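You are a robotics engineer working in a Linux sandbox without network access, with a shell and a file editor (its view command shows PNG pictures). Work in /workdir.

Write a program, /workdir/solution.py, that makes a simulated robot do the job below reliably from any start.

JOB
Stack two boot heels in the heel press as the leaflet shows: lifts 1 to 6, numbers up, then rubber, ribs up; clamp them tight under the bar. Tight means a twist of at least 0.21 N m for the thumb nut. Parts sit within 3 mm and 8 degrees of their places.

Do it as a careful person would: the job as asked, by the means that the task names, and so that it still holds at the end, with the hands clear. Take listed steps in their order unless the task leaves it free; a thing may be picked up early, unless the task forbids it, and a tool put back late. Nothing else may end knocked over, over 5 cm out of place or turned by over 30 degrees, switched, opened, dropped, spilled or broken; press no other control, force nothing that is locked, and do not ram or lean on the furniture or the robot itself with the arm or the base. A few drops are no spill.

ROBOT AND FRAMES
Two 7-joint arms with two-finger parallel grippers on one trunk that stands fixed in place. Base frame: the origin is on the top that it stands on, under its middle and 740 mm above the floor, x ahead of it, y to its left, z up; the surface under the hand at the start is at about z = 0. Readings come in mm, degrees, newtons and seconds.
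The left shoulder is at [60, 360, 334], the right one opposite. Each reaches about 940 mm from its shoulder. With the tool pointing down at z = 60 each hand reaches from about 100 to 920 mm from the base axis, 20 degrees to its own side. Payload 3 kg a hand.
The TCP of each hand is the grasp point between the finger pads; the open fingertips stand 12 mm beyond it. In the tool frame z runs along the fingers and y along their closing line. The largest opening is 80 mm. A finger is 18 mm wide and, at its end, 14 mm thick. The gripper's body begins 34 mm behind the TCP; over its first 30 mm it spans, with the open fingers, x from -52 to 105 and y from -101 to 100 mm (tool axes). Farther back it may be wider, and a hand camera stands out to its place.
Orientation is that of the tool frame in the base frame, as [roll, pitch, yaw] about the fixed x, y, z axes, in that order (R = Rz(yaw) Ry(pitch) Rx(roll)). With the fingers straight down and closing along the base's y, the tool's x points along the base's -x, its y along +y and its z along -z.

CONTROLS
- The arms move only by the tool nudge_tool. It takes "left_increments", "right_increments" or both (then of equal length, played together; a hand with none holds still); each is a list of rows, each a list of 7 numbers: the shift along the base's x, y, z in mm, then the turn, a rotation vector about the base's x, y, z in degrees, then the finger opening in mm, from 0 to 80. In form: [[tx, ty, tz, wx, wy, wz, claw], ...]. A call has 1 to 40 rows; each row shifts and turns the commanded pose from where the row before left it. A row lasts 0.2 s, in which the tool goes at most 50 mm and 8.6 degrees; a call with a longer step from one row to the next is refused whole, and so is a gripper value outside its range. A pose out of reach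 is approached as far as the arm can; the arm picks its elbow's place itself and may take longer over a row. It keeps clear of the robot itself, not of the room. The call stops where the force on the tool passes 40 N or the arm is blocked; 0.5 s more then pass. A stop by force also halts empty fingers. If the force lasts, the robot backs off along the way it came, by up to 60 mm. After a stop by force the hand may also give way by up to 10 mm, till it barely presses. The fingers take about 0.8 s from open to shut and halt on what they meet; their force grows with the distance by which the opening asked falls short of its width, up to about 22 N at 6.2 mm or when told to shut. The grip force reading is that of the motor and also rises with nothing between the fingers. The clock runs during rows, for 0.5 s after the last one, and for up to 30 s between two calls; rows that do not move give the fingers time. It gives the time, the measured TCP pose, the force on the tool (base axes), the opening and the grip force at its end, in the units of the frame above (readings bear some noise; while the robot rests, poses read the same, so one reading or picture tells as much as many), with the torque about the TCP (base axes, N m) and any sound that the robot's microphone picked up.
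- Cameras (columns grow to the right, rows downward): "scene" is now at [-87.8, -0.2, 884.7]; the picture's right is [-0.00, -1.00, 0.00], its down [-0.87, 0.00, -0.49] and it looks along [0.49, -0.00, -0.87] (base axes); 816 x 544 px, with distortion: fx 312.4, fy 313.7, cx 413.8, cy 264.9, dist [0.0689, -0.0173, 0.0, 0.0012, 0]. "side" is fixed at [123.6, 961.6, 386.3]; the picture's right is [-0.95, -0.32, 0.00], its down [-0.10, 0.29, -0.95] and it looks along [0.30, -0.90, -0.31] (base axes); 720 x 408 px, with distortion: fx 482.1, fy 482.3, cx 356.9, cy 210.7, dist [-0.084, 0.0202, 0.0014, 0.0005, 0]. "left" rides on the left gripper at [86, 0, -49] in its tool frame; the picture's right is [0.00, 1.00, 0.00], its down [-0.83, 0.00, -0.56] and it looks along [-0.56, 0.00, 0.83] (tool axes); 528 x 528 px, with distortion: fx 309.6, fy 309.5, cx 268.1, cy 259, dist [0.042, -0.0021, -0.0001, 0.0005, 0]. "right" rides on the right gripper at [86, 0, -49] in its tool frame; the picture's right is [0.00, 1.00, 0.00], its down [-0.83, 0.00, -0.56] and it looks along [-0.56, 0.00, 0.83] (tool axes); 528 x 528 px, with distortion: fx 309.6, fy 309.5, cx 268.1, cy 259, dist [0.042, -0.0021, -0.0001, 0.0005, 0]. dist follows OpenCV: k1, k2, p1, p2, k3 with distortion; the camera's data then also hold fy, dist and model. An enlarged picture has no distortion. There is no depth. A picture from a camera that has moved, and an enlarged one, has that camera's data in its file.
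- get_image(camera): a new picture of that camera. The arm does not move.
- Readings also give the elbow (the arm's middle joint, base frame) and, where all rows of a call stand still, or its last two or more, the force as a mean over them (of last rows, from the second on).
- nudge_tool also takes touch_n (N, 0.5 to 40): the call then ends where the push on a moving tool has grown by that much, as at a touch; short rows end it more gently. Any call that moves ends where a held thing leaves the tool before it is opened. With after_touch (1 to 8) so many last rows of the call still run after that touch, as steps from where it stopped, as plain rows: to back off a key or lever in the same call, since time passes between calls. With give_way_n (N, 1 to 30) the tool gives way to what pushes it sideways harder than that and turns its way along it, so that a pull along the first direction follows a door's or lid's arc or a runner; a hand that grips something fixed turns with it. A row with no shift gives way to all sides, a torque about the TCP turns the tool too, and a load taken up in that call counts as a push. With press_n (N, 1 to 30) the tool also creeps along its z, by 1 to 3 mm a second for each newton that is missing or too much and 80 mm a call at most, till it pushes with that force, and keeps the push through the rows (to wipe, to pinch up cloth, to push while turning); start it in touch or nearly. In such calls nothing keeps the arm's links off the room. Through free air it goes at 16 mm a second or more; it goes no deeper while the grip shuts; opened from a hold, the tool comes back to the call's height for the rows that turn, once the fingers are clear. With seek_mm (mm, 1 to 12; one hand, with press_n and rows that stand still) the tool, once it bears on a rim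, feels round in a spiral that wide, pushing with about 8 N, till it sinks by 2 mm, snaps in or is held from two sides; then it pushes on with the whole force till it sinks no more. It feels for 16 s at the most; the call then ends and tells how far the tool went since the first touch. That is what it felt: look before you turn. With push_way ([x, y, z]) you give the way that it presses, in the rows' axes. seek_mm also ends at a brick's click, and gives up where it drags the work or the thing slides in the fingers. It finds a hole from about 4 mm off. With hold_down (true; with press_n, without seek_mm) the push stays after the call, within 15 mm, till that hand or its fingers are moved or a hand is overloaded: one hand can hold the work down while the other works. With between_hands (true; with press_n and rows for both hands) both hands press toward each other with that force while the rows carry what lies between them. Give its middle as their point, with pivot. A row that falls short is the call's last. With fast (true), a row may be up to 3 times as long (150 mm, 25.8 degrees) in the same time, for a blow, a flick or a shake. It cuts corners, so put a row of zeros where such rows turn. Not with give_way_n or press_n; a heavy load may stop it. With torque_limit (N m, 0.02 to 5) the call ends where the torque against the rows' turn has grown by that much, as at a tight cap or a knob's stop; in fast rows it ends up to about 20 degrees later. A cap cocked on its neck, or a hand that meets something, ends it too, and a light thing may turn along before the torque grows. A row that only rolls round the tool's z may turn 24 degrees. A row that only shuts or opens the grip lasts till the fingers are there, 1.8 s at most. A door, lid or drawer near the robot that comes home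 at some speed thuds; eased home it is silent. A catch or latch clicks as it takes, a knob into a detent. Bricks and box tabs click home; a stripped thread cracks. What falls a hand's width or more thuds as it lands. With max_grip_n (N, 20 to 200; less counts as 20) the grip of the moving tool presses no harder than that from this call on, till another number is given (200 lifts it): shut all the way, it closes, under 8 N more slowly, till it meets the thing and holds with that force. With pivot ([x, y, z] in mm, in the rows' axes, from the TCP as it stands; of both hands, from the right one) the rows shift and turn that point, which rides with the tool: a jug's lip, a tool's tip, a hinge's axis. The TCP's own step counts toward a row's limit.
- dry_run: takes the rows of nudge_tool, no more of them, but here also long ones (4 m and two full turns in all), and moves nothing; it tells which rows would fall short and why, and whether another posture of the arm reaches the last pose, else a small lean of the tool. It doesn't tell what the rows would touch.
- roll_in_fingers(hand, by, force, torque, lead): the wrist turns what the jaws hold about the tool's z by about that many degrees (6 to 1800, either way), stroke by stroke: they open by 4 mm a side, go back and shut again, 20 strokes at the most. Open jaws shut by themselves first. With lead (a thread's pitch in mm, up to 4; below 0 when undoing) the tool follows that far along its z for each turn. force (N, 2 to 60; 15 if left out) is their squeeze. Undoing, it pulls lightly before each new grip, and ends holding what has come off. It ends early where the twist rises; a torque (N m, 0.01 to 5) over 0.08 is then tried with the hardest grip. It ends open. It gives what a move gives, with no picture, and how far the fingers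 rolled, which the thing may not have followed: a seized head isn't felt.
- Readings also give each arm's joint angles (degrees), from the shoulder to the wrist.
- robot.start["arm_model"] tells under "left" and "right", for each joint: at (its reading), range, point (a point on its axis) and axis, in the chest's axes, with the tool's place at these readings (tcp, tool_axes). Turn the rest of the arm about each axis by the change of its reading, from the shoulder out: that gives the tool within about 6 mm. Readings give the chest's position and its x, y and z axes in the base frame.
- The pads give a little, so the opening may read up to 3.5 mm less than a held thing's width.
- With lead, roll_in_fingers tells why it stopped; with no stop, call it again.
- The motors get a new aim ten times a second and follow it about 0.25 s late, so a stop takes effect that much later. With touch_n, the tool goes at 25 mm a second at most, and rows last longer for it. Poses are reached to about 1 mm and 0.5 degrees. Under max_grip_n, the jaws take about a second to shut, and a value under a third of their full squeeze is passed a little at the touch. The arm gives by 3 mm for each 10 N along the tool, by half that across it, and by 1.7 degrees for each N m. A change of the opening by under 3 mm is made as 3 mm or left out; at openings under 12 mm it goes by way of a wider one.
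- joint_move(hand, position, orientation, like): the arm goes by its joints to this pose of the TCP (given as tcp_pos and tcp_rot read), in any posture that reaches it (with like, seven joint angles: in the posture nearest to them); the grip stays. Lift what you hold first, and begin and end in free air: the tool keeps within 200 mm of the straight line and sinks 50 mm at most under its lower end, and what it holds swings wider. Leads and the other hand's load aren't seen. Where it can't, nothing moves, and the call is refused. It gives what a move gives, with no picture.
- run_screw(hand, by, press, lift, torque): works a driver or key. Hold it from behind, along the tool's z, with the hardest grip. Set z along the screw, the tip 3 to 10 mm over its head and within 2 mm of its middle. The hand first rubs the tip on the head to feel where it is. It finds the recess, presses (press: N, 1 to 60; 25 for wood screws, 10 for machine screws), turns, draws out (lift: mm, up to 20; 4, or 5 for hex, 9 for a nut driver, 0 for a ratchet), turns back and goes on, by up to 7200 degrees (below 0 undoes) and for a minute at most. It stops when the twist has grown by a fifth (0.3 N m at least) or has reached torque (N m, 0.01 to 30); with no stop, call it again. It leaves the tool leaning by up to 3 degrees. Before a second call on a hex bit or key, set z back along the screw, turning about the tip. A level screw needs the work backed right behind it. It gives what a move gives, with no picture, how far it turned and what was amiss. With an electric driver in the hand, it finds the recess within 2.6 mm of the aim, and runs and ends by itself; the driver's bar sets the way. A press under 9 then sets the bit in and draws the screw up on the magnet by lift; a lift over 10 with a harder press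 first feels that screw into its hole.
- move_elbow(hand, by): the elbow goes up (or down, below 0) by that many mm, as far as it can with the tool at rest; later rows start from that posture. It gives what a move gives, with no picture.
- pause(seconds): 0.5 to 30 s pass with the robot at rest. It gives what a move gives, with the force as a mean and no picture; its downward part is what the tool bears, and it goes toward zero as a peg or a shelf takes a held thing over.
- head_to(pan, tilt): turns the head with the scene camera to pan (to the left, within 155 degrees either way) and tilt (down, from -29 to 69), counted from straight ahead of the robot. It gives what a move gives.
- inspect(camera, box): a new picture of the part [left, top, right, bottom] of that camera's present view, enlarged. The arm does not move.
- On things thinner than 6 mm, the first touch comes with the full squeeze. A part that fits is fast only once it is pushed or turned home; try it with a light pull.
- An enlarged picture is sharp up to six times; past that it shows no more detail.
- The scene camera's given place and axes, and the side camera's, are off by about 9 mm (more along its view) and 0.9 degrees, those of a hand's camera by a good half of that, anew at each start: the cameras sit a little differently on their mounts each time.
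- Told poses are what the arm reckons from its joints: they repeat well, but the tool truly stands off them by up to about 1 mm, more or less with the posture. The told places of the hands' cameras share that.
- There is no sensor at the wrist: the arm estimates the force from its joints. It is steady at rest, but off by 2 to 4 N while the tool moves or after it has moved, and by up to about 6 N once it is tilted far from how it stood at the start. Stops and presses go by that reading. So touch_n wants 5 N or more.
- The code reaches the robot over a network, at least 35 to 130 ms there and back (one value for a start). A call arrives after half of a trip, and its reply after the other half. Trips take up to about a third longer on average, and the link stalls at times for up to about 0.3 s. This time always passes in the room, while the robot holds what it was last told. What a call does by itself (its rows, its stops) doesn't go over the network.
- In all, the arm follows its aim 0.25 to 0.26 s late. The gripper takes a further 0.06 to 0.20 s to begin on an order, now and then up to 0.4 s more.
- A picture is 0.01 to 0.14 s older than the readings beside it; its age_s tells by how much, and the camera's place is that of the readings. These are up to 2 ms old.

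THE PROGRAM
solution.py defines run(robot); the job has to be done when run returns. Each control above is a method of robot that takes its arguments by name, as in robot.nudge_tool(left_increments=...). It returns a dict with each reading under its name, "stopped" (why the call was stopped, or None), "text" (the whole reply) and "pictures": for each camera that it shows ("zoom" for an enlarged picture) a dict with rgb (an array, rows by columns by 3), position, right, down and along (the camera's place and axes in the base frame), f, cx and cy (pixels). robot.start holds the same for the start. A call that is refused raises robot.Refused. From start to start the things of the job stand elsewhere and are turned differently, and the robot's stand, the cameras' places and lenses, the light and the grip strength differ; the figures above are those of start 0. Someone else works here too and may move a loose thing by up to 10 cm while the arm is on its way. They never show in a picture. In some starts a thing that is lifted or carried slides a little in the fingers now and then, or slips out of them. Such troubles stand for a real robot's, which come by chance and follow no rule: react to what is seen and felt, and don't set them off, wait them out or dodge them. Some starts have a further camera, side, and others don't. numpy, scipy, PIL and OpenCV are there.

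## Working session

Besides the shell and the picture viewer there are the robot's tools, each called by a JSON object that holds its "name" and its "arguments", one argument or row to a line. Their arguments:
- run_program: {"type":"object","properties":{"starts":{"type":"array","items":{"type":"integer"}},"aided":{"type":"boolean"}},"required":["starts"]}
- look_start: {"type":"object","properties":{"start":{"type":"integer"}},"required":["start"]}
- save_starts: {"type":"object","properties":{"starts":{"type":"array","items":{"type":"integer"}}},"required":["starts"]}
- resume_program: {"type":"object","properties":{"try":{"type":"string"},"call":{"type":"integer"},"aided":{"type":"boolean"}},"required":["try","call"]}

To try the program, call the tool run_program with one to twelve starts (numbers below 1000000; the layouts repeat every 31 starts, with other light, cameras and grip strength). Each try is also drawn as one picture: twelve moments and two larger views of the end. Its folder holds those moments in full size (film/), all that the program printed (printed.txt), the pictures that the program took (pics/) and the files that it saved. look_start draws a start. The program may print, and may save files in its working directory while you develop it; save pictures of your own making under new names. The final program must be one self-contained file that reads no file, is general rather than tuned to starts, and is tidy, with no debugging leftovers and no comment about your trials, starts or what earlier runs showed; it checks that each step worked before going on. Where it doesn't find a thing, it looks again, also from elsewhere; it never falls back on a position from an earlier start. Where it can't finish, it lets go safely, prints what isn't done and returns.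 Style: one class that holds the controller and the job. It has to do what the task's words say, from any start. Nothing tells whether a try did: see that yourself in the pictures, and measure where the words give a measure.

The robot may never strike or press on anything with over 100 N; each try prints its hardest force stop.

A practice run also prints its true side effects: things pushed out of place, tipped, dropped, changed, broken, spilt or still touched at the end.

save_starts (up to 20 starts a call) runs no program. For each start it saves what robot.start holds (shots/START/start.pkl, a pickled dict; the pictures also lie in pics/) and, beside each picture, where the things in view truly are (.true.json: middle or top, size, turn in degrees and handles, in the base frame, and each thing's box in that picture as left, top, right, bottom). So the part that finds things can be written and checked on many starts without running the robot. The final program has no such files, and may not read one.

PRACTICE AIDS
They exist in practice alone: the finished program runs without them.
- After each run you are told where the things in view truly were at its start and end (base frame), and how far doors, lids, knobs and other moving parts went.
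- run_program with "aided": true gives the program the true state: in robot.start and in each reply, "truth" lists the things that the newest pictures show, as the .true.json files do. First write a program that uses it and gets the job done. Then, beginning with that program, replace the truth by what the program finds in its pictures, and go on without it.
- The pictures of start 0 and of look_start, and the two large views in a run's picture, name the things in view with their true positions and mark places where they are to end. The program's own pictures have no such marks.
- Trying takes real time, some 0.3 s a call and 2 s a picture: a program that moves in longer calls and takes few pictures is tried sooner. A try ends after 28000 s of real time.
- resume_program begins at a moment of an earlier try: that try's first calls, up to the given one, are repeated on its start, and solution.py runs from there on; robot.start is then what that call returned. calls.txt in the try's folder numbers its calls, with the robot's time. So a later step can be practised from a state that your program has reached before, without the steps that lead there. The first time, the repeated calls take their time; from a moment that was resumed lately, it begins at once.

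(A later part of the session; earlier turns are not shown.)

```bash
cd /workdir/dev; sed -n 1,420p src/b_job.py
```

```text
# ---------------------------------------------------------------------------- the job

CRUISE = 135.0                      # height of the TCP between places
ROOM = 7.0                          # by how much open fingers are wider than a part
PITCH, NUT_RUN = 1.25, 8.0          # of the studs' thread; from its start down to the bar
NUT_FREE = 1.2                      # down to this height over the bar a nut turns freely
TIGHT = 0.21                        # N m
LYING = (3, 3, 0, 0, 0, 4)          # how far off a guess may be, for a thing flat on the table
POINT_DOWN = pose(turn=(0, 180, 0))
MEETING = pose((400, 0, 380))       # where one hand takes a part from the other
TABLE = box((0, 0, -50), (2000, 2000, 50))
NEEDED = dict.fromkeys(HEEL, 2) | {"bar": 1, "nut": 2}
SYMMETRY = dict.fromkeys(HEEL, (0,)) | {"bar": (0, 180), "nut": range(0, 360, 20)}


def stance(yaw, lean, place=(0, 0, 0)):
    """A tool pose, pointing down, turned by yaw and leaning so that its camera rises."""
    return pose(place, yaw * UP) @ pose(turn=(0, lean, 0)) @ POINT_DOWN


def tip_depth(lean):
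    """How far the fingertips reach below the TCP."""
    return 12 * np.cos(np.radians(lean)) + 9 * abs(np.sin(np.radians(lean)))


def pinch(kind, yaw, lean, cost, uses, offset=0):
    """A way to hold a thing between the fingers, with their tips just off the table. Its leeway is
    how far short of that they may stop."""
    x, y, _ = carry(pose(turn=-yaw * UP), SHAPES[kind].rim[:, 0]).T
    between = y[abs(x - offset) < 10]
    place = (offset, (between.min() + between.max()) / 2, tip_depth(lean) + 1.3)
    return Record(tool=pose(turn=yaw * UP) @ stance(0, lean, place), width=np.ptp(between), cost=cost,
                  uses=uses, leeway=2.5)


def dab(kind, yaw, lean):
    """A way to set the fingertips on a thing's top."""
    *sides, height = SHAPES[kind].size
    place = (np.sign(lean) * (min(sides) / 2 - 10), 0, height + tip_depth(lean) + 1)
    return Record(tool=pose(turn=yaw * UP) @ stance(0, lean, place), width=0, cost=8,
                  uses={"slide"}, leeway=2.5)


def grips(kind):
    """Ways to take a thing, the handiest first, and their uses: to seat it in the press, which
    needs its holes in sight; to carry it elsewhere; or to slide it over the table."""
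    ways = []
    if kind == "bar":
        for lean in (10, 20, 30, 42):
            cost = abs(lean - 20) / 8
            ways += [pinch(kind, 0, lean, cost, {"slide"}, offset) for offset in (80, 103)]
            for offset in np.arange(-16, min(60, 91 - lean), 12):
                holes_hidden = offset > 1.3 * lean - 20
                ways.append(pinch(kind, 0, lean, cost + abs(offset + 4) / 6 + 3 * holes_hidden,
                                  {"seat", "slide"}, offset))
    elif kind == "nut":
        ways += [pinch(kind, 0, lean, lean / 12, {"seat", "carry"}) for lean in (0, 15, 30, 42)]
        ways.append(pinch(kind, 90, 15, 9, {"carry"}))
    else:
        for yaw, lean in product((90, 0, 180, -90), range(-30, 51, 10)):
            uses = {"seat", "carry"} if lean >= -10 else {"carry"}
            ways.append(pinch(kind, yaw, lean, abs(lean - 20) / 8 + 2 * (yaw != 90), uses))
    ways += [dab(kind, yaw, lean) for yaw in range(0, 360 // len(SYMMETRY[kind]), 30) for lean in (-20, 30, 42)]
    return sorted(ways, key=lambda way: way.cost)


def snatches(kind, frame):
    """Ways to take a thing that lies askew by two opposite points of its rim, with the fingertips
    well below these."""
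    rim, height, ways = SHAPES[kind].rim, SHAPES[kind].size[2], []
    centre = carry(frame, height / 2 * UP[None])[0]
    for yaw, offset in product(range(0, 360, 15), (0, -40, 40) if kind == "bar" else (0, -8, 8)):
        heading = inv(frame) @ pose(centre, yaw * UP)
        x, y, z = carry(inv(heading), rim[:, 0] * (1, 1, 0) + height / 2 * UP).T
        between = np.flatnonzero(abs(x - offset) < 9)
        if not len(between):
            continue
        ends, closing = between[y[between].argsort()[[0, -1]]], heading[:3, 1]
        width = np.ptp(y[ends]) + height * abs(closing[2])
        on_finger_edge = abs(x[ends] - offset) > 6
        skew = abs(rim[ends, 1] @ closing) @ on_finger_edge + 2 * np.ptp(z[ends]) / (width + 1)
        for lean in (-15, 0, 20, 40) if 20 < width < 70 and skew < 0.8 else ():
            tips = max(z[ends].min() - height / 2 - 5, 1.3 - centre[2])
            place = (offset, y[ends].mean(), tips + tip_depth(lean))
            ways.append(Record(tool=heading @ stance(0, lean, place), width=width, uses={"carry"}, leeway=9.5,
                               cost=15 * skew + abs(lean - 20) / 15 + bool(offset)))
    return sorted(ways, key=lambda way: way.cost)


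def seats():
    """Each part's place in the press, in the leaflet's order."""
    def seat(kind, side, place, entry):
        """entry: the top of what it goes onto. slack, proud: how far above its place it may
        stop, and does stand. tried: whether a part has set out for it. strokes: made on it."""
        return Record(kind=kind, side=side, frame=pose(place), entry=entry, proud=NUT_RUN * (kind == "nut"),
                      slack={"rubber": 1.5, "nut": 11}.get(kind, 2.8), tried=False, filled=False, strokes=[])

    height, sides = PLATE_TOP, (1, -1)
    for kind in HEEL:
        size = SHAPES[kind].size
        for side in sides:
            yield seat(kind, side, (side * HEEL_X, FLAT_EDGE_Y + size[1] / 2, height), PIN_TOP)
        height += size[2]
    yield seat("bar", 0, (0, STUD_Y, height), STUD_TOP)
    for side in sides:
        yield seat("nut", side, (side * STUD_X, STUD_Y, height + SHAPES["bar"].size[2]), STUD_TOP)


GRIPS = {kind: grips(kind) for kind in NEEDED}


class HeelPressJob:
    """Drives both arms and does the job. A step that fails raises RuntimeError."""

    def __init__(self, robot):
        self.robot = robot
        self.now = dict(robot.start)
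        self.lenses = {}
        for camera in (*HANDS, "scene"):
            picture = robot.start["pictures"][camera]
            lens = self.lenses[camera] = self.lens_of(picture)
            lens.size, lens.mount = np.array(picture["rgb"].shape[1::-1]), np.eye(4)
            lens.eye = inv(self.carrier(camera)) @ lens.eye
        self.opening, self.slant = dict.fromkeys(HANDS, 80.0), dict.fromkeys(HANDS, UP)
        self.aim = {hand: self.tool(hand) for hand in HANDS}
        self.press = self.home = self.leaflet = self.held = self.trying = None
        self.last_handled = None
        self.seats, self.loose, self.shunned = list(seats()), [], []
        self.surveyed = False
        self.random = np.random.default_rng(0)

    # ------------------------------------------------------------------------ readings

    def call(self, control, **arguments):
        """Uses a control, keeps its readings, and checks that a held thing is still there."""
        reply = getattr(self.robot, control)(**arguments)
        self.now.update(reply)
        if held := self.held:
            self.last_handled = self.tool(held.hand)[:3, 3] * (1, 1, 0)
            if (self.width(held.hand) < 0.6 * held.width
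                    or f"({held.hand} hand): the held thing left" in str(reply.get("stopped"))):
                self.held = None
                raise RuntimeError(f"the {held.kind} slipped out of the fingers")
        return reply

    def tool(self, hand):
        turn = Rotation.from_euler("xyz", self.now[f"{hand}_tcp_rot"], degrees=True)
        return pose(self.now[f"{hand}_tcp_pos"], turn.as_rotvec(degrees=True))

    def joints(self, hand):
        return np.array(self.now[f"{hand}_joint angles"], float)

    def width(self, hand):
        return self.now[f"{hand}_gripper_width"]

    def spheres_now(self, hand):
        """The whole arm as spheres (x, y, z, radius)."""
        spheres = np.r_[ARM_SPHERES, gripper_spheres(self.width(hand))]
        return np.c_[arm_spheres(hand, self.joints(hand), spheres), spheres[:, 4]]

    # ------------------------------------------------------------------------ the room

    @property
    def placed(self):
        return [seat for seat in self.seats if seat.filled]

    def place_of(self, seat):
        return raised(self.press @ seat.frame, max(0, seat.proud))

    def things(self, apart_from=None):
        """Boxes round the loose parts and those in the press."""
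        return ([body(thing.kind, thing.frame) for thing in self.loose if thing is not apart_from]
                + [body(seat.kind, self.place_of(seat)) for seat in self.placed if seat is not apart_from])

    def posts(self):
        """Boxes round the press's studs and pins."""
        posts = [(side * STUD_X, STUD_Y, STUD_TOP, 4) for side in (-1, 1)]
        posts += [(side * HEEL_X + pin * PIN_X, FLAT_EDGE_Y + PIN_INSET, PIN_TOP, 2)
                  for side, pin in product((-1, 1), repeat=2)]
        return [box((x, y, top / 2), (radius, radius, top / 2 + 1), radius, self.press)
                for x, y, top, radius in posts]

    def fixtures(self):
        """Boxes round the press, the leaflet and all that stands behind the work."""
        boxes = [box((900, 0, 135), (450, 1200, 135)), box((720, 0, 500), (100, 1500, 500))]
        if self.leaflet is not None:
            page, foot = self.leaflet @ pose(turn=(LEAFLET_SLOPE, 0, 0)), self.leaflet[:3, 3]
            boxes = [box((0, 148, -15), (214, 152, 19), 0, page),
                     box((0, 90, 20), (214, 70, 25), 0, self.leaflet),
                     box((foot[0] + 260, 0, 500), (100, 1500, 500)),
                     box((foot[0] + 170, self.press[1, 3] - 950, 135), (200, 500, 135))]
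        if self.press is not None:
            boxes += self.posts() + [body("press", self.press)]
        return boxes + ARM_BASES

    def arm_gap(self, hand, joints, others):
        """How clear the arm is of itself, the mast, the room and the other arm: a row for each of
        its postures, a column for each of the other arm's."""
        spheres = np.r_[ARM_SPHERES, HAND_SPHERES[WRIST_SPHERES]]
        centres, links, radii = arm_spheres(hand, joints, spheres), spheres[:, 0], spheres[:, 4]
        inner, outer = np.nonzero((links[:, None] <= 1) & (links >= 4) | (links[:, None] <= 3) & (links == 7))
        own = norm(centres[:, inner] - centres[:, outer], axis=2) - radii[inner] - radii[outer]
        mast = np.hypot(centres[..., 0] + 10, centres[..., 1]) - radii - 45
        upper = (links >= 2) & (links < 7)
        room = gaps(self.fixtures() + [box((0, 0, 0), (2000, 2000, 20))], centres[:, upper], radii[upper])
        apart = [(cdist(centres.reshape(-1, 3), other) - radii).min(1).reshape(-1, len(radii)) - radii
                 for other in arm_spheres(OTHER[hand], others, spheres)]
        return np.minimum(np.min([own.min(1), mast.min(1), room - 10], 0), np.min(apart, 2) - 8).T

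    @staticmethod
    def hand_gap(tools, opening, boxes, load=None):
        """How clear the gripper, with its load, is of the boxes at these tool poses."""
        spheres = gripper_spheres(opening)[:, 1:]
        if load:
            half = SHAPES[load.kind].size / 2
            filling = grid(*[(span - 8, (span - 8) / np.ceil(span / 20)) for span in half[:2]], 0)
            centres = carry(load.hold, filling + half * UP)
            spheres = np.r_[spheres, np.c_[centres, np.full(len(centres), 11)]]
        return gaps(boxes, carry(tools, spheres[:, :3]), spheres[:, 3])

    # ------------------------------------------------------------------------ planning

    def strain(self, hand, joints):
        """How awkward each posture is, with the other arm parked in each of its ways."""
        slack = np.minimum(joints - JOINT_LOW, JOINT_HIGH - joints)
        awkward = ((joints[:, 2] / 55) ** 2 + (joints[:, 4] / 70) ** 2
                   + np.maximum(0, 14 - slack).sum(1) / 6 + np.maximum(0, 45 - joints[:, 3]) / 8)
        gap, easiest = np.zeros((len(joints), len(PARKED))), awkward.argsort()[:40]
        gap[easiest] = self.arm_gap(hand, joints[easiest], PARKED)
        return np.where(gap > 6, awkward[:, None] + np.maximum(0, 35 - gap) / 6, np.inf)

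    def posture(self, hand, high, low=None):
        """The easiest posture at a tool pose from which the arm also gets down to a lower one,
        and its cost, for each way of parking the other arm; None if there is none."""
        joints = solve_joints(hand, high)
        below = joints if low is None else solve_joints(hand, low)
        if not (len(joints) and len(below)):
            return None
        changes = cdist(joints, below)
        costs = np.maximum(self.strain(hand, joints), self.strain(hand, below)[changes.argmin(1)])
        costs += np.maximum(0, changes.min(1, keepdims=True) - 35) / 5
        costs += [0.3 * (not self.parked(OTHER[hand], parking)) for parking in range(len(PARKED))]
        if costs.min() < 20:
            return Record(joints=joints[costs.argmin(0)], costs=costs.min(0))

    def descents(self, hand, low, opening, boxes, highest=None):
        """The way down to a tool pose, as a list of one or none: along the tool, or else plumb
        and ending at most so much above it."""
        slant = low[:3, 2] / low[2, 2] if highest is None else UP
        heights = np.arange(0, CRUISE - low[2, 3], 3.0)
        tools = pose(np.outer(heights, slant)) @ low
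        clear = self.hand_gap(tools, opening, boxes)
        last = np.flatnonzero(clear < (1 if highest is None else 2.5)).max(initial=-1) + 1
        way = 3 * last <= (highest or 0) and self.posture(hand, tools[-1], tools[last])
        if not way:
            return []
        way.hand, way.low, way.stop, way.slant = hand, low, heights[last], slant
        failures = sum(other.hand == hand and near(other.low, low, 12, 12) for other in self.shunned)
        way.costs += np.maximum(0, way.costs - 6)
        way.costs += max(0, 6 - clear[last:].min()) ** 2 / 7 + way.stop / 8 + 5 * failures
        return [way]

    def access(self, thing, frame, highest=None):
        """A function that tells a hand's ways to hold a thing at a pose with its grip of some rank."""
        boxes = [solid for solid in self.fixtures() + self.things(apart_from=thing)
                 if carry(solid.frame, solid.half[None] * UP)[0, 2] > frame[2, 3] + 3]

        @cache
        def ways(hand, rank):
            grip = GRIPS[thing.kind][rank]
            return [way for turn in SYMMETRY[thing.kind] for way in self.descents(
                hand, frame @ pose(turn=turn * UP) @ grip.tool, grip.width + ROOM, boxes, highest)]
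        return ways

    def access_to_seat(self, thing, seat):
        """The same for a seat, where a small part may be let go once it is well on its pins or stud."""
        goal = self.press @ seat.frame
        return self.access(thing, goal, 0 if seat.kind == "bar" else max(0.0, seat.entry - 12 - goal[2, 3]))

    @staticmethod
    def transfer(grips, source, target, use="seat"):
        """The best hand, grip and postures to take a thing from one pose to another."""
        best = Record(cost=np.inf)
        for (rank, grip), hand in product(enumerate(grips), HANDS):
            if grip.cost < best.cost and use in grip.uses:
                for pick in source(hand, rank):
                    for put in target(hand, rank):
                        costs = grip.cost + pick.costs + put.costs
                        if costs.min() < best.cost and (use != "slide" or near(pick.low, put.low, np.inf, 1)):
                            best = Record(hand=hand, grip=grip, pick=pick, put=put, cost=costs.min(),
                                          parking=costs.argmin(), use=use)
        return best

    def free_places(self, thing):
        """Some handy poses on the table with room for a thing."""
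        middle, radius = self.press[1, 3], norm(SHAPES[thing.kind].size[:2]) / 2 + 3
        places = pose(grid((180, 10), (300, 10), 0) + (290, middle - 20, 0), -90 * UP)
        clear = gaps(self.fixtures() + self.things(apart_from=thing), places[:, None, :3, 3], radius)
        return scattered(places[clear > 0], (360, middle - 260, 0), 70)

    def slides(self, thing):
        """Some poses that a thing can be slid to: the bar toward the right arm, a small part
        away from what is nearest to it."""
        start, boxes = thing.frame, self.fixtures() + self.things(apart_from=thing)
        outline = SHAPES[thing.kind].rim[::3, 0]
        places = around(start, (180, 60), (40, 20)) if thing.kind == "bar" else around(start, (60, 15), (60, 15))
        sweeps = np.linspace(start, places, 12, axis=1)[:, 2:]
        clear = gaps([solid for solid in boxes if not solid.skin], carry(sweeps, outline), 3).min(1)
        places = places[(clear > 0) & (gaps(boxes, carry(places, outline), 3) > 0)]
        if thing.kind == "bar":
            return scattered(places, start[:3, 3] + (60, -200, 0), 70)
        outward = abs(places[:, 1, 3] - self.press[1, 3])
        places = places[outward < max(300, abs(start - self.press)[1, 3] + 10)]
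        trials = start[:3, 3] + circle(0, 0, 40, 20)
        return scattered(places, 3 * trials[gaps(boxes, trials[:, None], 0).argmax()] - 2 * start[:3, 3], 25)

    def hand_passes(self, slide):
        """Whether the hand stays clear of the press's posts and the arms' bases all along a slide."""
        tools = np.linspace(slide.pick.low, slide.put.low, 12)
        return self.hand_gap(tools, slide.grip.width + ROOM, self.posts() + ARM_BASES).min() > 0

    def plan(self, thing, seat):
        """The transfer of a thing to its seat or, where two are much easier than one, to a free place."""
        if askew(thing):
            return self.plan_rescue(thing)
        source, target = self.access(thing, thing.frame), self.access_to_seat(thing, seat)
        best = self.transfer(GRIPS[thing.kind], source, target)
        least, free = best.cost - 7, [] if thing.kind == "bar" else self.free_places(thing)
        relays = [(place, "carry", 3) for place in free]
        relays += [(place, "slide", 3 if thing.kind == "bar" else 14) for place in self.slides(thing)]
        relays += [(place @ pose(turn=turn * UP), "carry", 22) for turn in (90, 180, 270) for place in free]
        for place, use, good_enough in relays:
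            if least > good_enough:
                halfway = self.access(thing, place)
                first = self.transfer(GRIPS[thing.kind], source, halfway, use)
                if first.cost < least and (use == "carry" or self.hand_passes(first)):
                    if (cost := first.cost + self.transfer(GRIPS[thing.kind], halfway, target).cost) < least:
                        best, least = first, cost - 2
        return best if best.cost < np.inf else self.plan_rescue(thing)

    def plan_rescue(self, thing):
        """How to lift a part that lies askew or hemmed in, and lay it on a free place."""
        grips, rim = snatches(thing.kind, thing.frame), SHAPES[thing.kind].rim[:, 0] * (1, 1, 0)
        boxes = self.fixtures() + self.things(apart_from=thing) + [TABLE]
        boxes = [Record(**vars(solid) | {"skin": solid.skin - 2}) for solid in boxes]

        def access(frame, highest):
            return cache(lambda hand, rank: self.descents(hand, frame @ grips[rank].tool,
                                                          grips[rank].width + ROOM, boxes, highest))

        tilt = turn_of(inv(levelled(thing.frame)) @ thing.frame)
        rest = pose(turn=tilt * 50 / max(50, norm(tilt)))
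        rest, source = raised(rest, -carry(rest, rim)[:, 2].min()), access(thing.frame, 9)
        plans = [self.transfer(grips, source, access(place @ pose(turn=turn * UP) @ rest, 15), "carry")
                 for place in self.free_places(thing)[:3] for turn in range(0, 360, 180 if thing.kind == "bar" else 60)]
        if all(plan.cost == np.inf for plan in plans):
            self.forget(thing)
            raise RuntimeError(f"neither hand gets at the {thing.kind}")
        return min(plans, key=lambda plan: plan.cost)

    def plan_handover(self):
        """How the other hand takes the held part from behind, in the air, and lays it down."""
        held, hand, best = self.held, OTHER[self.held.hand], Record(cost=np.inf)
        places = [self.access(held, place @ pose(turn=turn * UP))
                  for place in self.free_places(held)[:3] for turn in (0, 90, 180, 270)]
        for rank, grip in enumerate(GRIPS[held.kind]):
            crosswise = abs(held.plan.grip.tool[:3, 1] @ grip.tool[:3, 1]) < 0.5
            if not (grip.width and crosswise and 0 < grip.tool[2, 0] < 0.4):
                continue
            put = min((way for ways in places for way in ways(hand, rank)),
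                      key=lambda way: way.costs.min(), default=None)
            for spin in range(0, 360, 30) if put else ():
                frame = MEETING @ pose(turn=(90 if hand == "left" else -90, 0, 0)) @ pose(turn=spin * UP)
                low = frame @ turned_over(held.kind) @ grip.tool
                give = self.posture(held.hand, frame @ inv(held.hold))
                take = give and self.posture(hand, low @ pose(-90 * UP), low)
                if take and (cost := give.costs[held.plan.parking] + take.costs.min() + put.costs.min()) < best.cost:
                    best = Record(hand=hand, grip=grip, put=put, use="carry", parking=put.costs.argmin(), cost=cost,
                                  give=give.joints[held.plan.parking], take=take.joints[take.costs.argmin()])
        if best.cost == np.inf:
            raise RuntimeError(f"the hands have no room to turn the {held.kind} over")
        return best

    def plan_strokes(self, seat):
        """The hand, grip and posture that give long, easy strokes clockwise on a nut."""
        ways, best = self.access(seat, self.press @ seat.frame, 0), Record(cost=np.inf)
        for (rank, grip), hand in product(enumerate(GRIPS["nut"]), HANDS):
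            for first in ways(hand, rank) if grip.width else ():
                costs = first.costs
                for sweep in range(20, 121, 20):
                    turned = first.low @ inv(grip.tool) @ pose(turn=-sweep * UP) @ grip.tool
                    there = [way.costs for way in ways(hand, rank) if near(way.low, turned, 1, 1)]
                    costs = np.maximum(costs, there[0] if there else np.inf)
                    if (cost := grip.cost + costs.min() + 240 / sweep) < best.cost:
                        best = Record(grip=grip, way=first, sweep=sweep, cost=cost, parking=costs.argmin())
        if best.cost == np.inf:
            raise RuntimeError("neither hand has room to turn the nut")
        return best

    def clearance(self, hand, joints):
        """How clear of everything the arm, its hand and its load are in each of these postures."""
        other_fingers = box((0, 0, -5), (32, 55, 25), 0, self.tool(OTHER[hand]))
        boxes = self.fixtures() + self.things() + [box((0, 0, 0), (2000, 2000, 40)), other_fingers]
        load = self.held if self.held and self.held.hand == hand else None
        return np.minimum(self.arm_gap(hand, joints, self.joints(OTHER[hand])[None])[:, 0],
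                          self.hand_gap(tool_at(hand, joints), self.opening[hand], boxes, load))

    def leg_is_clear(self, hand, start, end, margin):
        joints = np.linspace(start, end, 3 + int(abs(end - start).max() / 4))
        tips = tool_at(hand, joints)[:, :3, 3]
        return (norm(tips - np.linspace(tips[0], tips[-1], len(tips)), axis=1).max() < 150
                and tips[:, 2].min() > tips[[0, -1], 2].min() - 30
                and self.clearance(hand, joints).min() > margin)

    def stopovers(self, hand, ends, margin):
        """Clear postures for a way between two others: upright ones, and such farther ahead at each end."""
        line, (fold, share) = np.linspace(*ends, 400), self.random.random((2, 400, 1))
        upright = np.c_[line[:, 0] + 0.8 * line[:, 2], (0, 0, 120, 0, 60) + fold * (-40, 0, 30, 0, 20), line[:, 6]]
```

```bash
cd /workdir/dev; sed -n 420,840p src/b_job.py
```

```text
        upright = np.c_[line[:, 0] + 0.8 * line[:, 2], (0, 0, 120, 0, 60) + fold * (-40, 0, 30, 0, 20), line[:, 6]]
        groups = [line + np.minimum(1.4 * share, 1) * (upright - line) + self.random.normal(0, 10, (400, 7))]
        for end, tool in zip(ends, tool_at(hand, ends)):
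            shifts = product((0, 90, 200), [0], (60, 200))
            joints = np.concatenate([solve_joints(hand, pose(shift) @ tool) for shift in shifts])
            groups.append(joints[norm(joints - end, axis=1).argsort()[:60]])
        groups = [np.clip(group, JOINT_LOW, JOINT_HIGH) for group in groups if len(group)]
        return np.concatenate([self.random.permutation(group[self.clearance(hand, group) > margin])[:50]
                               for group in groups])

    def route(self, hand, goal, direct):
        """Postures that lead to the goal by clear legs, if any: the shortest way through scattered ones."""
        ends = np.array([self.joints(hand), goal])
        margin = min(20, self.clearance(hand, ends).min() - 3)
        if direct and self.leg_is_clear(hand, *ends, margin):
            return [goal]
        nodes = np.r_[ends, self.stopovers(hand, ends, margin + 10)]
        lengths, checked = norm(nodes[:, None] - nodes, axis=2) + 25, set()
        lengths[0, 1] = lengths[1, 0] = 0
        for _ in range(900):
            toward_goal = dijkstra(lengths, indices=1, return_predecessors=True)[1]
            if toward_goal[0] < 0:
                break
            path = [0]
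            while path[-1] != 1:
                path.append(toward_goal[path[-1]])
            for leg in zip(path, path[1:]):
                if leg not in checked and not self.leg_is_clear(hand, *nodes[list(leg)], margin):
                    lengths[leg] = lengths[leg[::-1]] = 0
                    break
                checked.add(leg)
            else:
                return nodes[path[1:]]
        return []

    # ------------------------------------------------------------------------ moving

    def nudge(self, hand, rows, **options):
        rows = [[*map(float, row), float(self.opening[hand])] for row in rows]
        return self.call("nudge_tool", **{f"{hand}_increments": rows}, **options)

    def glide(self, hand, goal, step=25.0, settle=2, **options):
        """Moves the tool in a straight line. Tells whether it arrived."""
        start = self.aim[hand]
        change = np.r_[goal[:3, 3] - start[:3, 3], turn_of(goal @ inv(start))]
        parts = int(np.clip(np.ceil(max(norm(change[:3]) / step, norm(change[3:]) / 7.5)), 1, 38))
        stopped = self.nudge(hand, [change / parts] * parts + [np.zeros(6)] * settle, **options)["stopped"]
        if not (stopped or options or near(self.tool(hand), goal, 4, 3)):
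            stopped = self.nudge(hand, np.zeros((3, 6)))["stopped"]
        arrived = not stopped and near(self.tool(hand), goal, 4, 3)
        self.aim[hand] = goal if arrived else self.tool(hand)
        return arrived

    def move(self, hand, goal, **options):
        """The same, where the tool has to arrive."""
        if not self.glide(hand, goal, **options):
            raise RuntimeError(f"the {hand} hand did not get there ({self.now['stopped'] or 'out of reach'})")

    def seek(self, hand, width):
        """Feels round with what the hand holds, under a light push, till it sinks."""
        self.nudge(hand, np.zeros((2, 6)), press_n=8, seek_mm=width, push_way=[0, 0, -1])
        say("seek", self.now["stopped"]) #DEV
        self.aim[hand] = self.tool(hand)

    def set_fingers(self, hand, opening):
        self.opening[hand] = min(opening, 80)
        self.nudge(hand, np.zeros((2, 6)))

    def hop(self, hand, joints):
        """Takes an arm to a posture in one move of its joints. Tells whether the robot found a way."""
        tool = tool_at(hand, joints)
        angles = Rotation.from_matrix(tool[:3, :3]).as_euler("xyz", degrees=True)
        try:
            stopped = self.call("joint_move", hand=hand, position=tool[:3, 3].tolist(),
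                                orientation=angles.tolist(), like=joints.tolist())["stopped"]
        except self.robot.Refused:
            return False
        self.aim[hand] = self.tool(hand) if stopped else tool
        if stopped:
            raise RuntimeError(f"the {hand} arm was stopped: {stopped}")
        return True

    def swing(self, hand, goal):
        """Takes an arm to a posture by a clear route."""
        for attempt in range(5):
            route = self.route(hand, goal, direct=attempt == 0)
            if len(route) and all(self.hop(hand, joints) for joints in route):
                return
        raise RuntimeError(f"no clear way for the {hand} arm")

    def rise(self, hand):
        """Takes the hand back up the way that it came down; by its joints, if it sticks on that way."""
        tool, slant, self.slant[hand] = self.aim[hand], self.slant[hand], UP
        goal = pose((CRUISE - tool[2, 3]) * slant) @ tool
        if tool[2, 3] < CRUISE - 20 and not self.glide(hand, goal, step=15) and self.aim[hand][2, 3] < CRUISE - 20:
            joints = solve_joints(hand, goal)
            if self.now["stopped"] or not len(joints):
                raise RuntimeError(f"the {hand} hand does not come up")
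            self.swing(hand, joints[norm(joints - self.joints(hand), axis=1).argmin()])

    def travel(self, hand, goal):
        self.rise(hand)
        self.swing(hand, goal)

    def parked(self, hand, parking=slice(None)):
        return (abs(PARKED[parking] - self.joints(hand)).max(-1) < 18).any()

    def park(self, hand):
        if not self.parked(hand):
            self.travel(hand, PARKED[0])

    def reach(self, hand, way, parking):
        """Takes an arm to a planned posture, once the other arm is parked as the plan has it."""
        if not self.parked(OTHER[hand], parking):
            if not self.held:
                self.park(hand)
            self.travel(OTHER[hand], PARKED[parking])
        self.travel(hand, way.joints[parking])

    # ------------------------------------------------------------------------ looking

    @staticmethod
    def lens_of(picture):
        axes = Rotation.from_matrix(np.c_[picture["right"], picture["down"], picture["along"]])
        return Record(eye=pose(picture["position"], axes.as_rotvec(degrees=True)), focal=picture["f"],
                      centre=np.array([picture["cx"], picture["cy"]]))

    def carrier(self, camera):
        return self.tool(camera) if camera in HANDS else np.eye(4)

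    def look(self, camera, centre=None, radius=None):
        """A new picture: the whole view, or the part of it round a point."""
        lens = self.lenses[camera]
        middle, half = lens.size / 2, lens.size / 2
        if centre is not None:
            pixel, scale = project(lens, carry(inv(self.carrier(camera)), centre[None]))
            half = half * min(1, radius / scale[0] / half.min())
            middle = np.clip(pixel[0], half, lens.size - half)
        corners = np.r_[middle - half, middle + half].round().astype(int).tolist()
        picture = self.call("inspect", camera=camera, box=corners)["pictures"]["zoom"]
        shot = self.lens_of(picture)
        shot.eye = shot.eye @ lens.mount
        shot.image = picture["rgb"].astype(np.float32)
        shot.slopes = slopes(shot.image, 1.0)
        shot.spheres = np.concatenate([self.spheres_now(hand) for hand in HANDS if hand != camera])
        if camera in HANDS:
            fingers = gripper_spheres(self.width(camera))[len(HAND_SPHERES):]
            shot.spheres = np.r_[shot.spheres, np.c_[carry(self.tool(camera), fingers[:, 1:4]), fingers[:, 4]]]
        return shot

    def viewpoint(self, hand, target, distance, yaw, lean):
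        """A posture in which the hand's camera looks at a point, or None."""
        tool = stance(yaw, lean)
        tool[:3, 3] = target - carry(tool @ self.lenses[hand].eye, distance * UP[None])[0]
        if self.hand_gap(tool, 80, self.fixtures()) > 25:
            return self.posture(hand, tool)

    def look_from(self, hand, view, target, radius):
        """A picture from a viewpoint, or None if the arm does not get there."""
        try:
            self.reach(hand, view, view.costs.argmin())
        except RuntimeError:
            return None
        self.set_fingers(hand, 80)
        return self.look(hand, target, radius)

    def look_over(self, target, distance=280):
        """A picture of a place from whichever hand sees it best, or None."""
        views = [(view.costs.min() + abs(lean - 30) / 10, hand, view)
                 for hand, yaw, lean in product(HANDS, range(-90, 91, 45), (30, 10))
                 if (view := self.viewpoint(hand, target, distance, yaw, lean))]
        for _, hand, view in sorted(views, key=lambda view: view[0])[:3]:
            if shot := self.look_from(hand, view, target, 0.6 * distance):
                return shot
        return None

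    def sight_press(self, shot, guess, span, spread=(3, 3, 6, 1, 1, 2)):
        """The press as a picture shows it, searched for within span of the guess, or None. Once the
        bar hides most of the plate, the bar has the last word."""
        if span > 20:
            guess = search(shot, "press", around(guess, (span, 7), (span, 7), yaw=(36, 4)), 7)
        if span:
            guess = search(shot, "press", around(guess, (16, 2), (16, 2), yaw=(5, 1)), 2)
        load = [body(self.held.kind, self.tool(self.held.hand) @ self.held.hold)] if self.held else []
        stacks = [body(seat.kind, guess @ inv(self.press) @ self.place_of(seat)) for seat in self.placed]
        plate = fit(shot, "press", guess, spread, load + stacks)
        seen = plate.frame if plate.match > 0.7 and plate.seen > (0.3 if span else 0.14) else None
        for seat in (seat for seat in self.placed if seat.kind == "bar"):
            bar = fit(shot, "bar", guess @ seat.frame, spread, load)
            if bar.seen > 0.25 and bar.match > 0.75 and (seen is None or not near(seen @ seat.frame, bar.frame, 1.8, 1)):
                seen = bar.frame @ inv(seat.frame)
        return seen

    def find_press(self):
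        """Finds the press with the head's camera, giving that sighting, else with the hands' cameras."""
        whole = self.look("scene")
        for y in (200, 400, 0):
            guess = search(whole, "press", around(pose((240, y, 0), -90 * UP), (160, 8), (120, 8), yaw=(40, 5)), 8)
            shot = self.look("scene", guess[:3, 3], 170)
            self.press = self.sight_press(shot, guess, 20)
            if self.press is not None:
                return [(shot, fit(shot, "press", levelled(self.press), (3, 3, 12, 0, 0, 2), reach=4).frame)]
        for y in (400, 200, 0, -200):
            shot = self.look_over(np.array([240.0, y, 0]), 400)
            self.press = shot and self.sight_press(shot, pose((240, y, 0), -90 * UP), 140)
            if self.press is not None:
                return []
        raise RuntimeError("the press is nowhere to be seen")

    def find_leaflet(self):
        guess = pose((540, self.press[1, 3], 4), -90 * UP)
        shot = self.look("scene", guess[:3, 3] + (60, 0, 100), 290)
        self.leaflet = search(shot, "leaflet", around(guess, (180, 6), (114, 6), yaw=(12, 2)), 6)

    def correct_mount(self, camera, sightings, spread):
        """Finds how a camera sits on its mount, and where the press stands, from views of the press."""
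        lens, corners = self.lenses[camera], np.array(rectangle(232, 96, PLATE_TOP))

        def unpack(x):
            return pose(x[:3], x[3:6]), self.press @ pose((*x[6:8], 0), x[8] * UP)

        def misfit(x):
            mount, press = unpack(x)
            errors = []
            for shot, seen in sightings:
                pixels, scale = project(shot, carry(seen, corners))
                moved = shot.eye @ inv(mount) @ inv(shot.eye) @ press
                errors.append((project(shot, carry(moved, corners))[0] - pixels) * scale[:, None] / 0.4)
            return np.r_[np.ravel(errors), x / spread]

        mount, self.press = unpack(least_squares(misfit, np.zeros(9)).x)
        lens.mount = lens.mount @ mount

    def calibrate(self, from_head):
        """Ties each camera to the arms by looking at the press from several sides."""
        self.press, doubt = levelled(self.press), 20
        for hand in HANDS:
            target = self.press[:3, 3] + PLATE_TOP * UP
            views = []
            for yaw in range(-120, 121, 20):
                choices = (self.viewpoint(hand, target, 240, yaw, lean) for lean in (10, 25, 45))
                views += islice((view for view in choices if view and view.costs.min() < 4), 1)
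            sightings = []
            for index in sorted({0, len(views) // 2, len(views) - 1} if views else ()):
                shot = self.look_from(hand, views[index], target, 140)
                seen = shot and self.sight_press(shot, self.press, 42)
                if seen is not None:
                    sightings.append((shot, seen))
            if sightings:
                self.correct_mount(hand, sightings, (5, 5, 5, 0.5, 0.5, 0.5, doubt, doubt, doubt / 5))
                doubt = 1
            self.park(hand)
        self.correct_mount("scene", from_head, (9, 9, 12, 0.9, 0.9, 0.9, 0.1, 0.1, 0.02))

    def identify(self, shot, spot):
        """The part that lies at a coloured spot, told by its colour, size and holes, or None."""
        colour, fits = colour_of(shot, spot + 9 * UP, 12), []
        for kind in NEEDED:
            if SHAPES[kind].colour == colour:
                turns = 0 if kind == "nut" else (176, 8)
                guess = search(shot, kind, around(pose(spot), (10, 2), (10, 2), yaw=turns), 2)
                fits.append(fit(shot, kind, guess, LYING))
        best = max(fits, key=merit, default=None)
        return best if best and self.convincing(best, seen=0.4 if merit(best) > 1.4 else 0.7) else None

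    @staticmethod
    def convincing(found, seen=0.3, holes=0.55):
        least = {"bar": 0.4, "nut": 0.6, "rubber": 0.65 - found.holes / 8}.get(found.kind, 0.75)
        upturned_nut = found.kind == "nut" and found.match > 0.85
        return found.seen > seen and found.match > least and (found.holes >= holes or upturned_nut)

    def note(self, found):
        self.loose = [thing for thing in self.loose if norm((thing.frame - found.frame)[:2, 3]) > 20] + [found]

    def forget(self, thing):
        self.loose = [other for other in self.loose if other is not thing]

    def scan(self, shot, centre, span, doubted=None):
        """Brings the list of parts that lie flat on the table up to date with a picture. A part of
        the doubted kind has to fit closely."""
        strays = [thing for thing in self.loose if askew(thing)]
        blockers = (self.fixtures()[:2] + [body(seat.kind, self.place_of(seat)) for seat in self.placed]
                    + [body(thing.kind, thing.frame) for thing in strays])
        ring = np.array(circle(0, 0, 8, 40))
        self.loose = [thing for thing in self.loose if thing.kind == "bar" or askew(thing)
                      or abs(thing.frame[:3, 3] - centre).max() > span - 40
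                      or not visible(shot, carry(thing.frame, ring), blockers).all()]
        for spot in coloured_spots(shot, centre, span, blockers):
            found = self.identify(shot, spot)
            if found and (found.kind != doubted or found.match > 0.88):
                self.note(found)

    def scan_for_bar(self, shot, centre):
        guess = search(shot, "bar", around(pose(centre, -90 * UP), (112, 4), (112, 4), yaw=(44, 2)), 4)
        found = fit(shot, "bar", guess, LYING)
        if self.convincing(found, seen=0.6):
            self.loose = [thing for thing in self.loose if thing.kind != "bar"] + [found]

    def scan_for_stray(self, shots, kind, centre):
        """Notes a missing part that has fallen onto or against something, or stands on its rim."""
        model, supports = SHAPES[kind], self.fixtures() + [TABLE]
        flip = turned_over(kind) @ pose(-model.rim[0, 0, 2] * UP)
        for frame in stray_poses(shots, kind, centre, self.things(), self.random):
            faces = [frame if (inv(frame) @ shot.eye)[2, 3] > 0 else frame @ flip for shot in shots]
            views = [(shot, found) for shot, face in zip(shots, faces)
                     if (found := fit(shot, kind, face, (1, 1, 1, 2, 2, 2), self.posts(), reach=2)).seen > 0.5]
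            shown = (any(self.convincing(found) and has_colour(shot, kind, found.frame) for shot, found in views)
                     and all(found.match > 0.55 for _, found in views))
            apart = gaps(self.things(), carry(frame, model.size[None] * UP / 2), 0) > 1
            resting = gaps(self.things() + supports, carry(frame, model.rim[:, 0]), 0) < 9
            if kind in self.missing() and shown and apart and resting:
                stray = Record(kind=kind, frame=frame)
                self.loose.append(stray if askew(stray) else Record(kind=kind, frame=levelled(frame)))

    def missing(self):
        known = [thing.kind for thing in self.loose + self.placed]
        return [kind for kind, number in NEEDED.items() if known.count(kind) < number]

    def check_press(self):
        """Finds the press anew, from above."""
        shot = self.look_over(self.press[:3, 3], 300)
        return shot and (self.update_press(shot, span=120) or self.update_press(shot))

    def survey(self, wanted):
        """Looks the table over with the head's camera, then with the hands' while parts are missing."""
        if self.loose:
            self.check_press()
        for hand in HANDS:
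            self.park(hand)
        middle, lately = self.press[1, 3], self.last_handled
        if "bar" in self.missing():
            behind = self.press[:3, 3] * (1, 1, 0) + (110, 0, 0)
            self.scan_for_bar(self.look("scene", behind, 200), behind)
        fields = [np.array([x, middle + y, 0]) for x, y in product((190, 420), (-280, 0, 280))]
        fields += [] if lately is None else [lately]
        far, close = [self.look("scene", centre, 200) for centre in fields], []
        for shot, centre in zip(far, fields):
            self.scan(shot, centre, 210)
        places = [np.array([x, middle + y, 0]) for x, y in product((170, 310, 450), range(-320, 321, 160))]
        if lately is None:
            whole = self.look("scene")
            places.sort(key=lambda place: visible(whole, place + grid((80, 20), (80, 20), 0)).mean())
        else:
            places += [lately + (0, -50, 0), lately + (0, 50, 0)]
            places.sort(key=lambda place: norm(place - lately))
        self.surveyed = True
        for centre in places:
            doubted = wanted if lately is not None and len(close) < 2 else None
            if (self.missing() or doubted and not close) and (shot := self.look_over(centre)):
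                self.scan(shot, centre, 190, doubted)
                if "bar" in self.missing():
                    self.scan_for_bar(shot, centre)
                close.append(shot)
                if lately is not None and wanted in self.missing():
                    self.scan_for_stray(close[-2:] + [far[cdist([centre], fields).argmin()]], wanted, centre)
                    if any(map(askew, self.loose)):
                        return

    # ------------------------------------------------------------------------ handling

    def sight_loose(self, hand, kind, expected):
        """The pose of a thing that should lie flat at a place, seen from close by, and whether it
        lies face down."""
        shot = self.look(hand, expected[:3, 3], 50 + SHAPES[kind].size[0] / 2)
        turns = 0 if kind == "nut" else (6, 1.5)
        guess = search(shot, kind, around(expected, (10, 2), (10, 2), yaw=turns), 2)
        found = fit(shot, kind, guess, (3, 3, 0.7, 0, 0, 4 * bool(turns)))
        found.frame[2, 3] = 0
        if kind == "nut":
            hub_up = fit(shot, kind, raised(found.frame, -NUT_HUB), LYING)
            if hub_up.match > max(0.75, found.match + 0.1):
                return levelled(hub_up.frame), True
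        if not self.convincing(found, holes=0.4):
            self.scan_for_stray([shot], kind, expected[:3, 3])
            raise RuntimeError(f"the {kind} does not lie as it did")
        if not near(found.frame, expected, 8, 12):
            raise RuntimeError(f"the {kind} has shifted")
        return found.frame, face_down(shot, found)

    def approach(self, thing, plan):
        """Brings the fingers down round a loose thing. Gives its pose, and whether it lies face down."""
        hand, grip, way = plan.hand, plan.grip, plan.pick
        self.trying, self.last_handled = way, thing.frame[:3, 3] * (1, 1, 0)
        self.reach(hand, way, plan.parking)
        self.opening[hand], self.slant[hand] = grip.width + ROOM, way.slant
        self.move(hand, pose(max(45, SHAPES[thing.kind].size[0] / 2) * way.slant) @ way.low)
        self.forget(thing)
        frame, overturned = way.low @ inv(grip.tool), False
        if not askew(thing):
            frame, overturned = self.sight_loose(hand, thing.kind, frame)
        low = raised(frame @ grip.tool, max(0, way.stop - 3))
        self.move(hand, pose(20 * way.slant) @ low)
        if not self.glide(hand, low, step=2 if askew(thing) else 4, touch_n=7):
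            if (self.tool(hand) - frame @ grip.tool)[2, 3] > grip.leeway:
                raise RuntimeError(f"a finger met something beside the {thing.kind}")
            self.glide(hand, raised(self.aim[hand], 0.5))
        if any(plumb.costs[plan.parking] < way.costs[plan.parking] + 2
               for plumb in self.descents(hand, low, self.opening[hand], self.fixtures(), 0)):
            self.slant[hand] = UP
        return frame, overturned

    def close_on(self, kind, frame, plan):
        """Shuts the fingers on a thing at a pose. Tells whether they hold it."""
        hand, width = plan.hand, plan.grip.width
        self.set_fingers(hand, 0)
        holding = 0.85 * width < self.width(hand) < width + 4
        if holding:
            self.held = Record(kind=kind, hand=hand, width=width, plan=plan, hold=inv(self.tool(hand)) @ frame)
        return holding

    def sight_held(self, shot):
        """Measures how the held thing sits in the fingers."""
        kind, tool = self.held.kind, self.tool(self.held.hand)
        spread = {"nut": (2, 2, 1, 2, 2, 0), "bar": (3, 1, 1.5, 1.5, 3, 1.5)}.get(kind, (2, 2, 1.5, 4, 4, 3))
        found = fit(shot, kind, tool @ self.held.hold, np.divide(spread, (2, 2, 3, 6, 6, 2)), reach=2)
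        if merit(found) < 1.3:
            slips = around(tool, (14, 2), 0, (4, 2), 0, (40, 4), (12, 4)) @ self.held.hold
            for guess in (found.frame, search(shot, kind, slips, 2)):
                other = fit(shot, kind, guess, spread)
                if self.convincing(other, holes=0) and merit(other) > merit(found) + 0.08:
                    found = other
```

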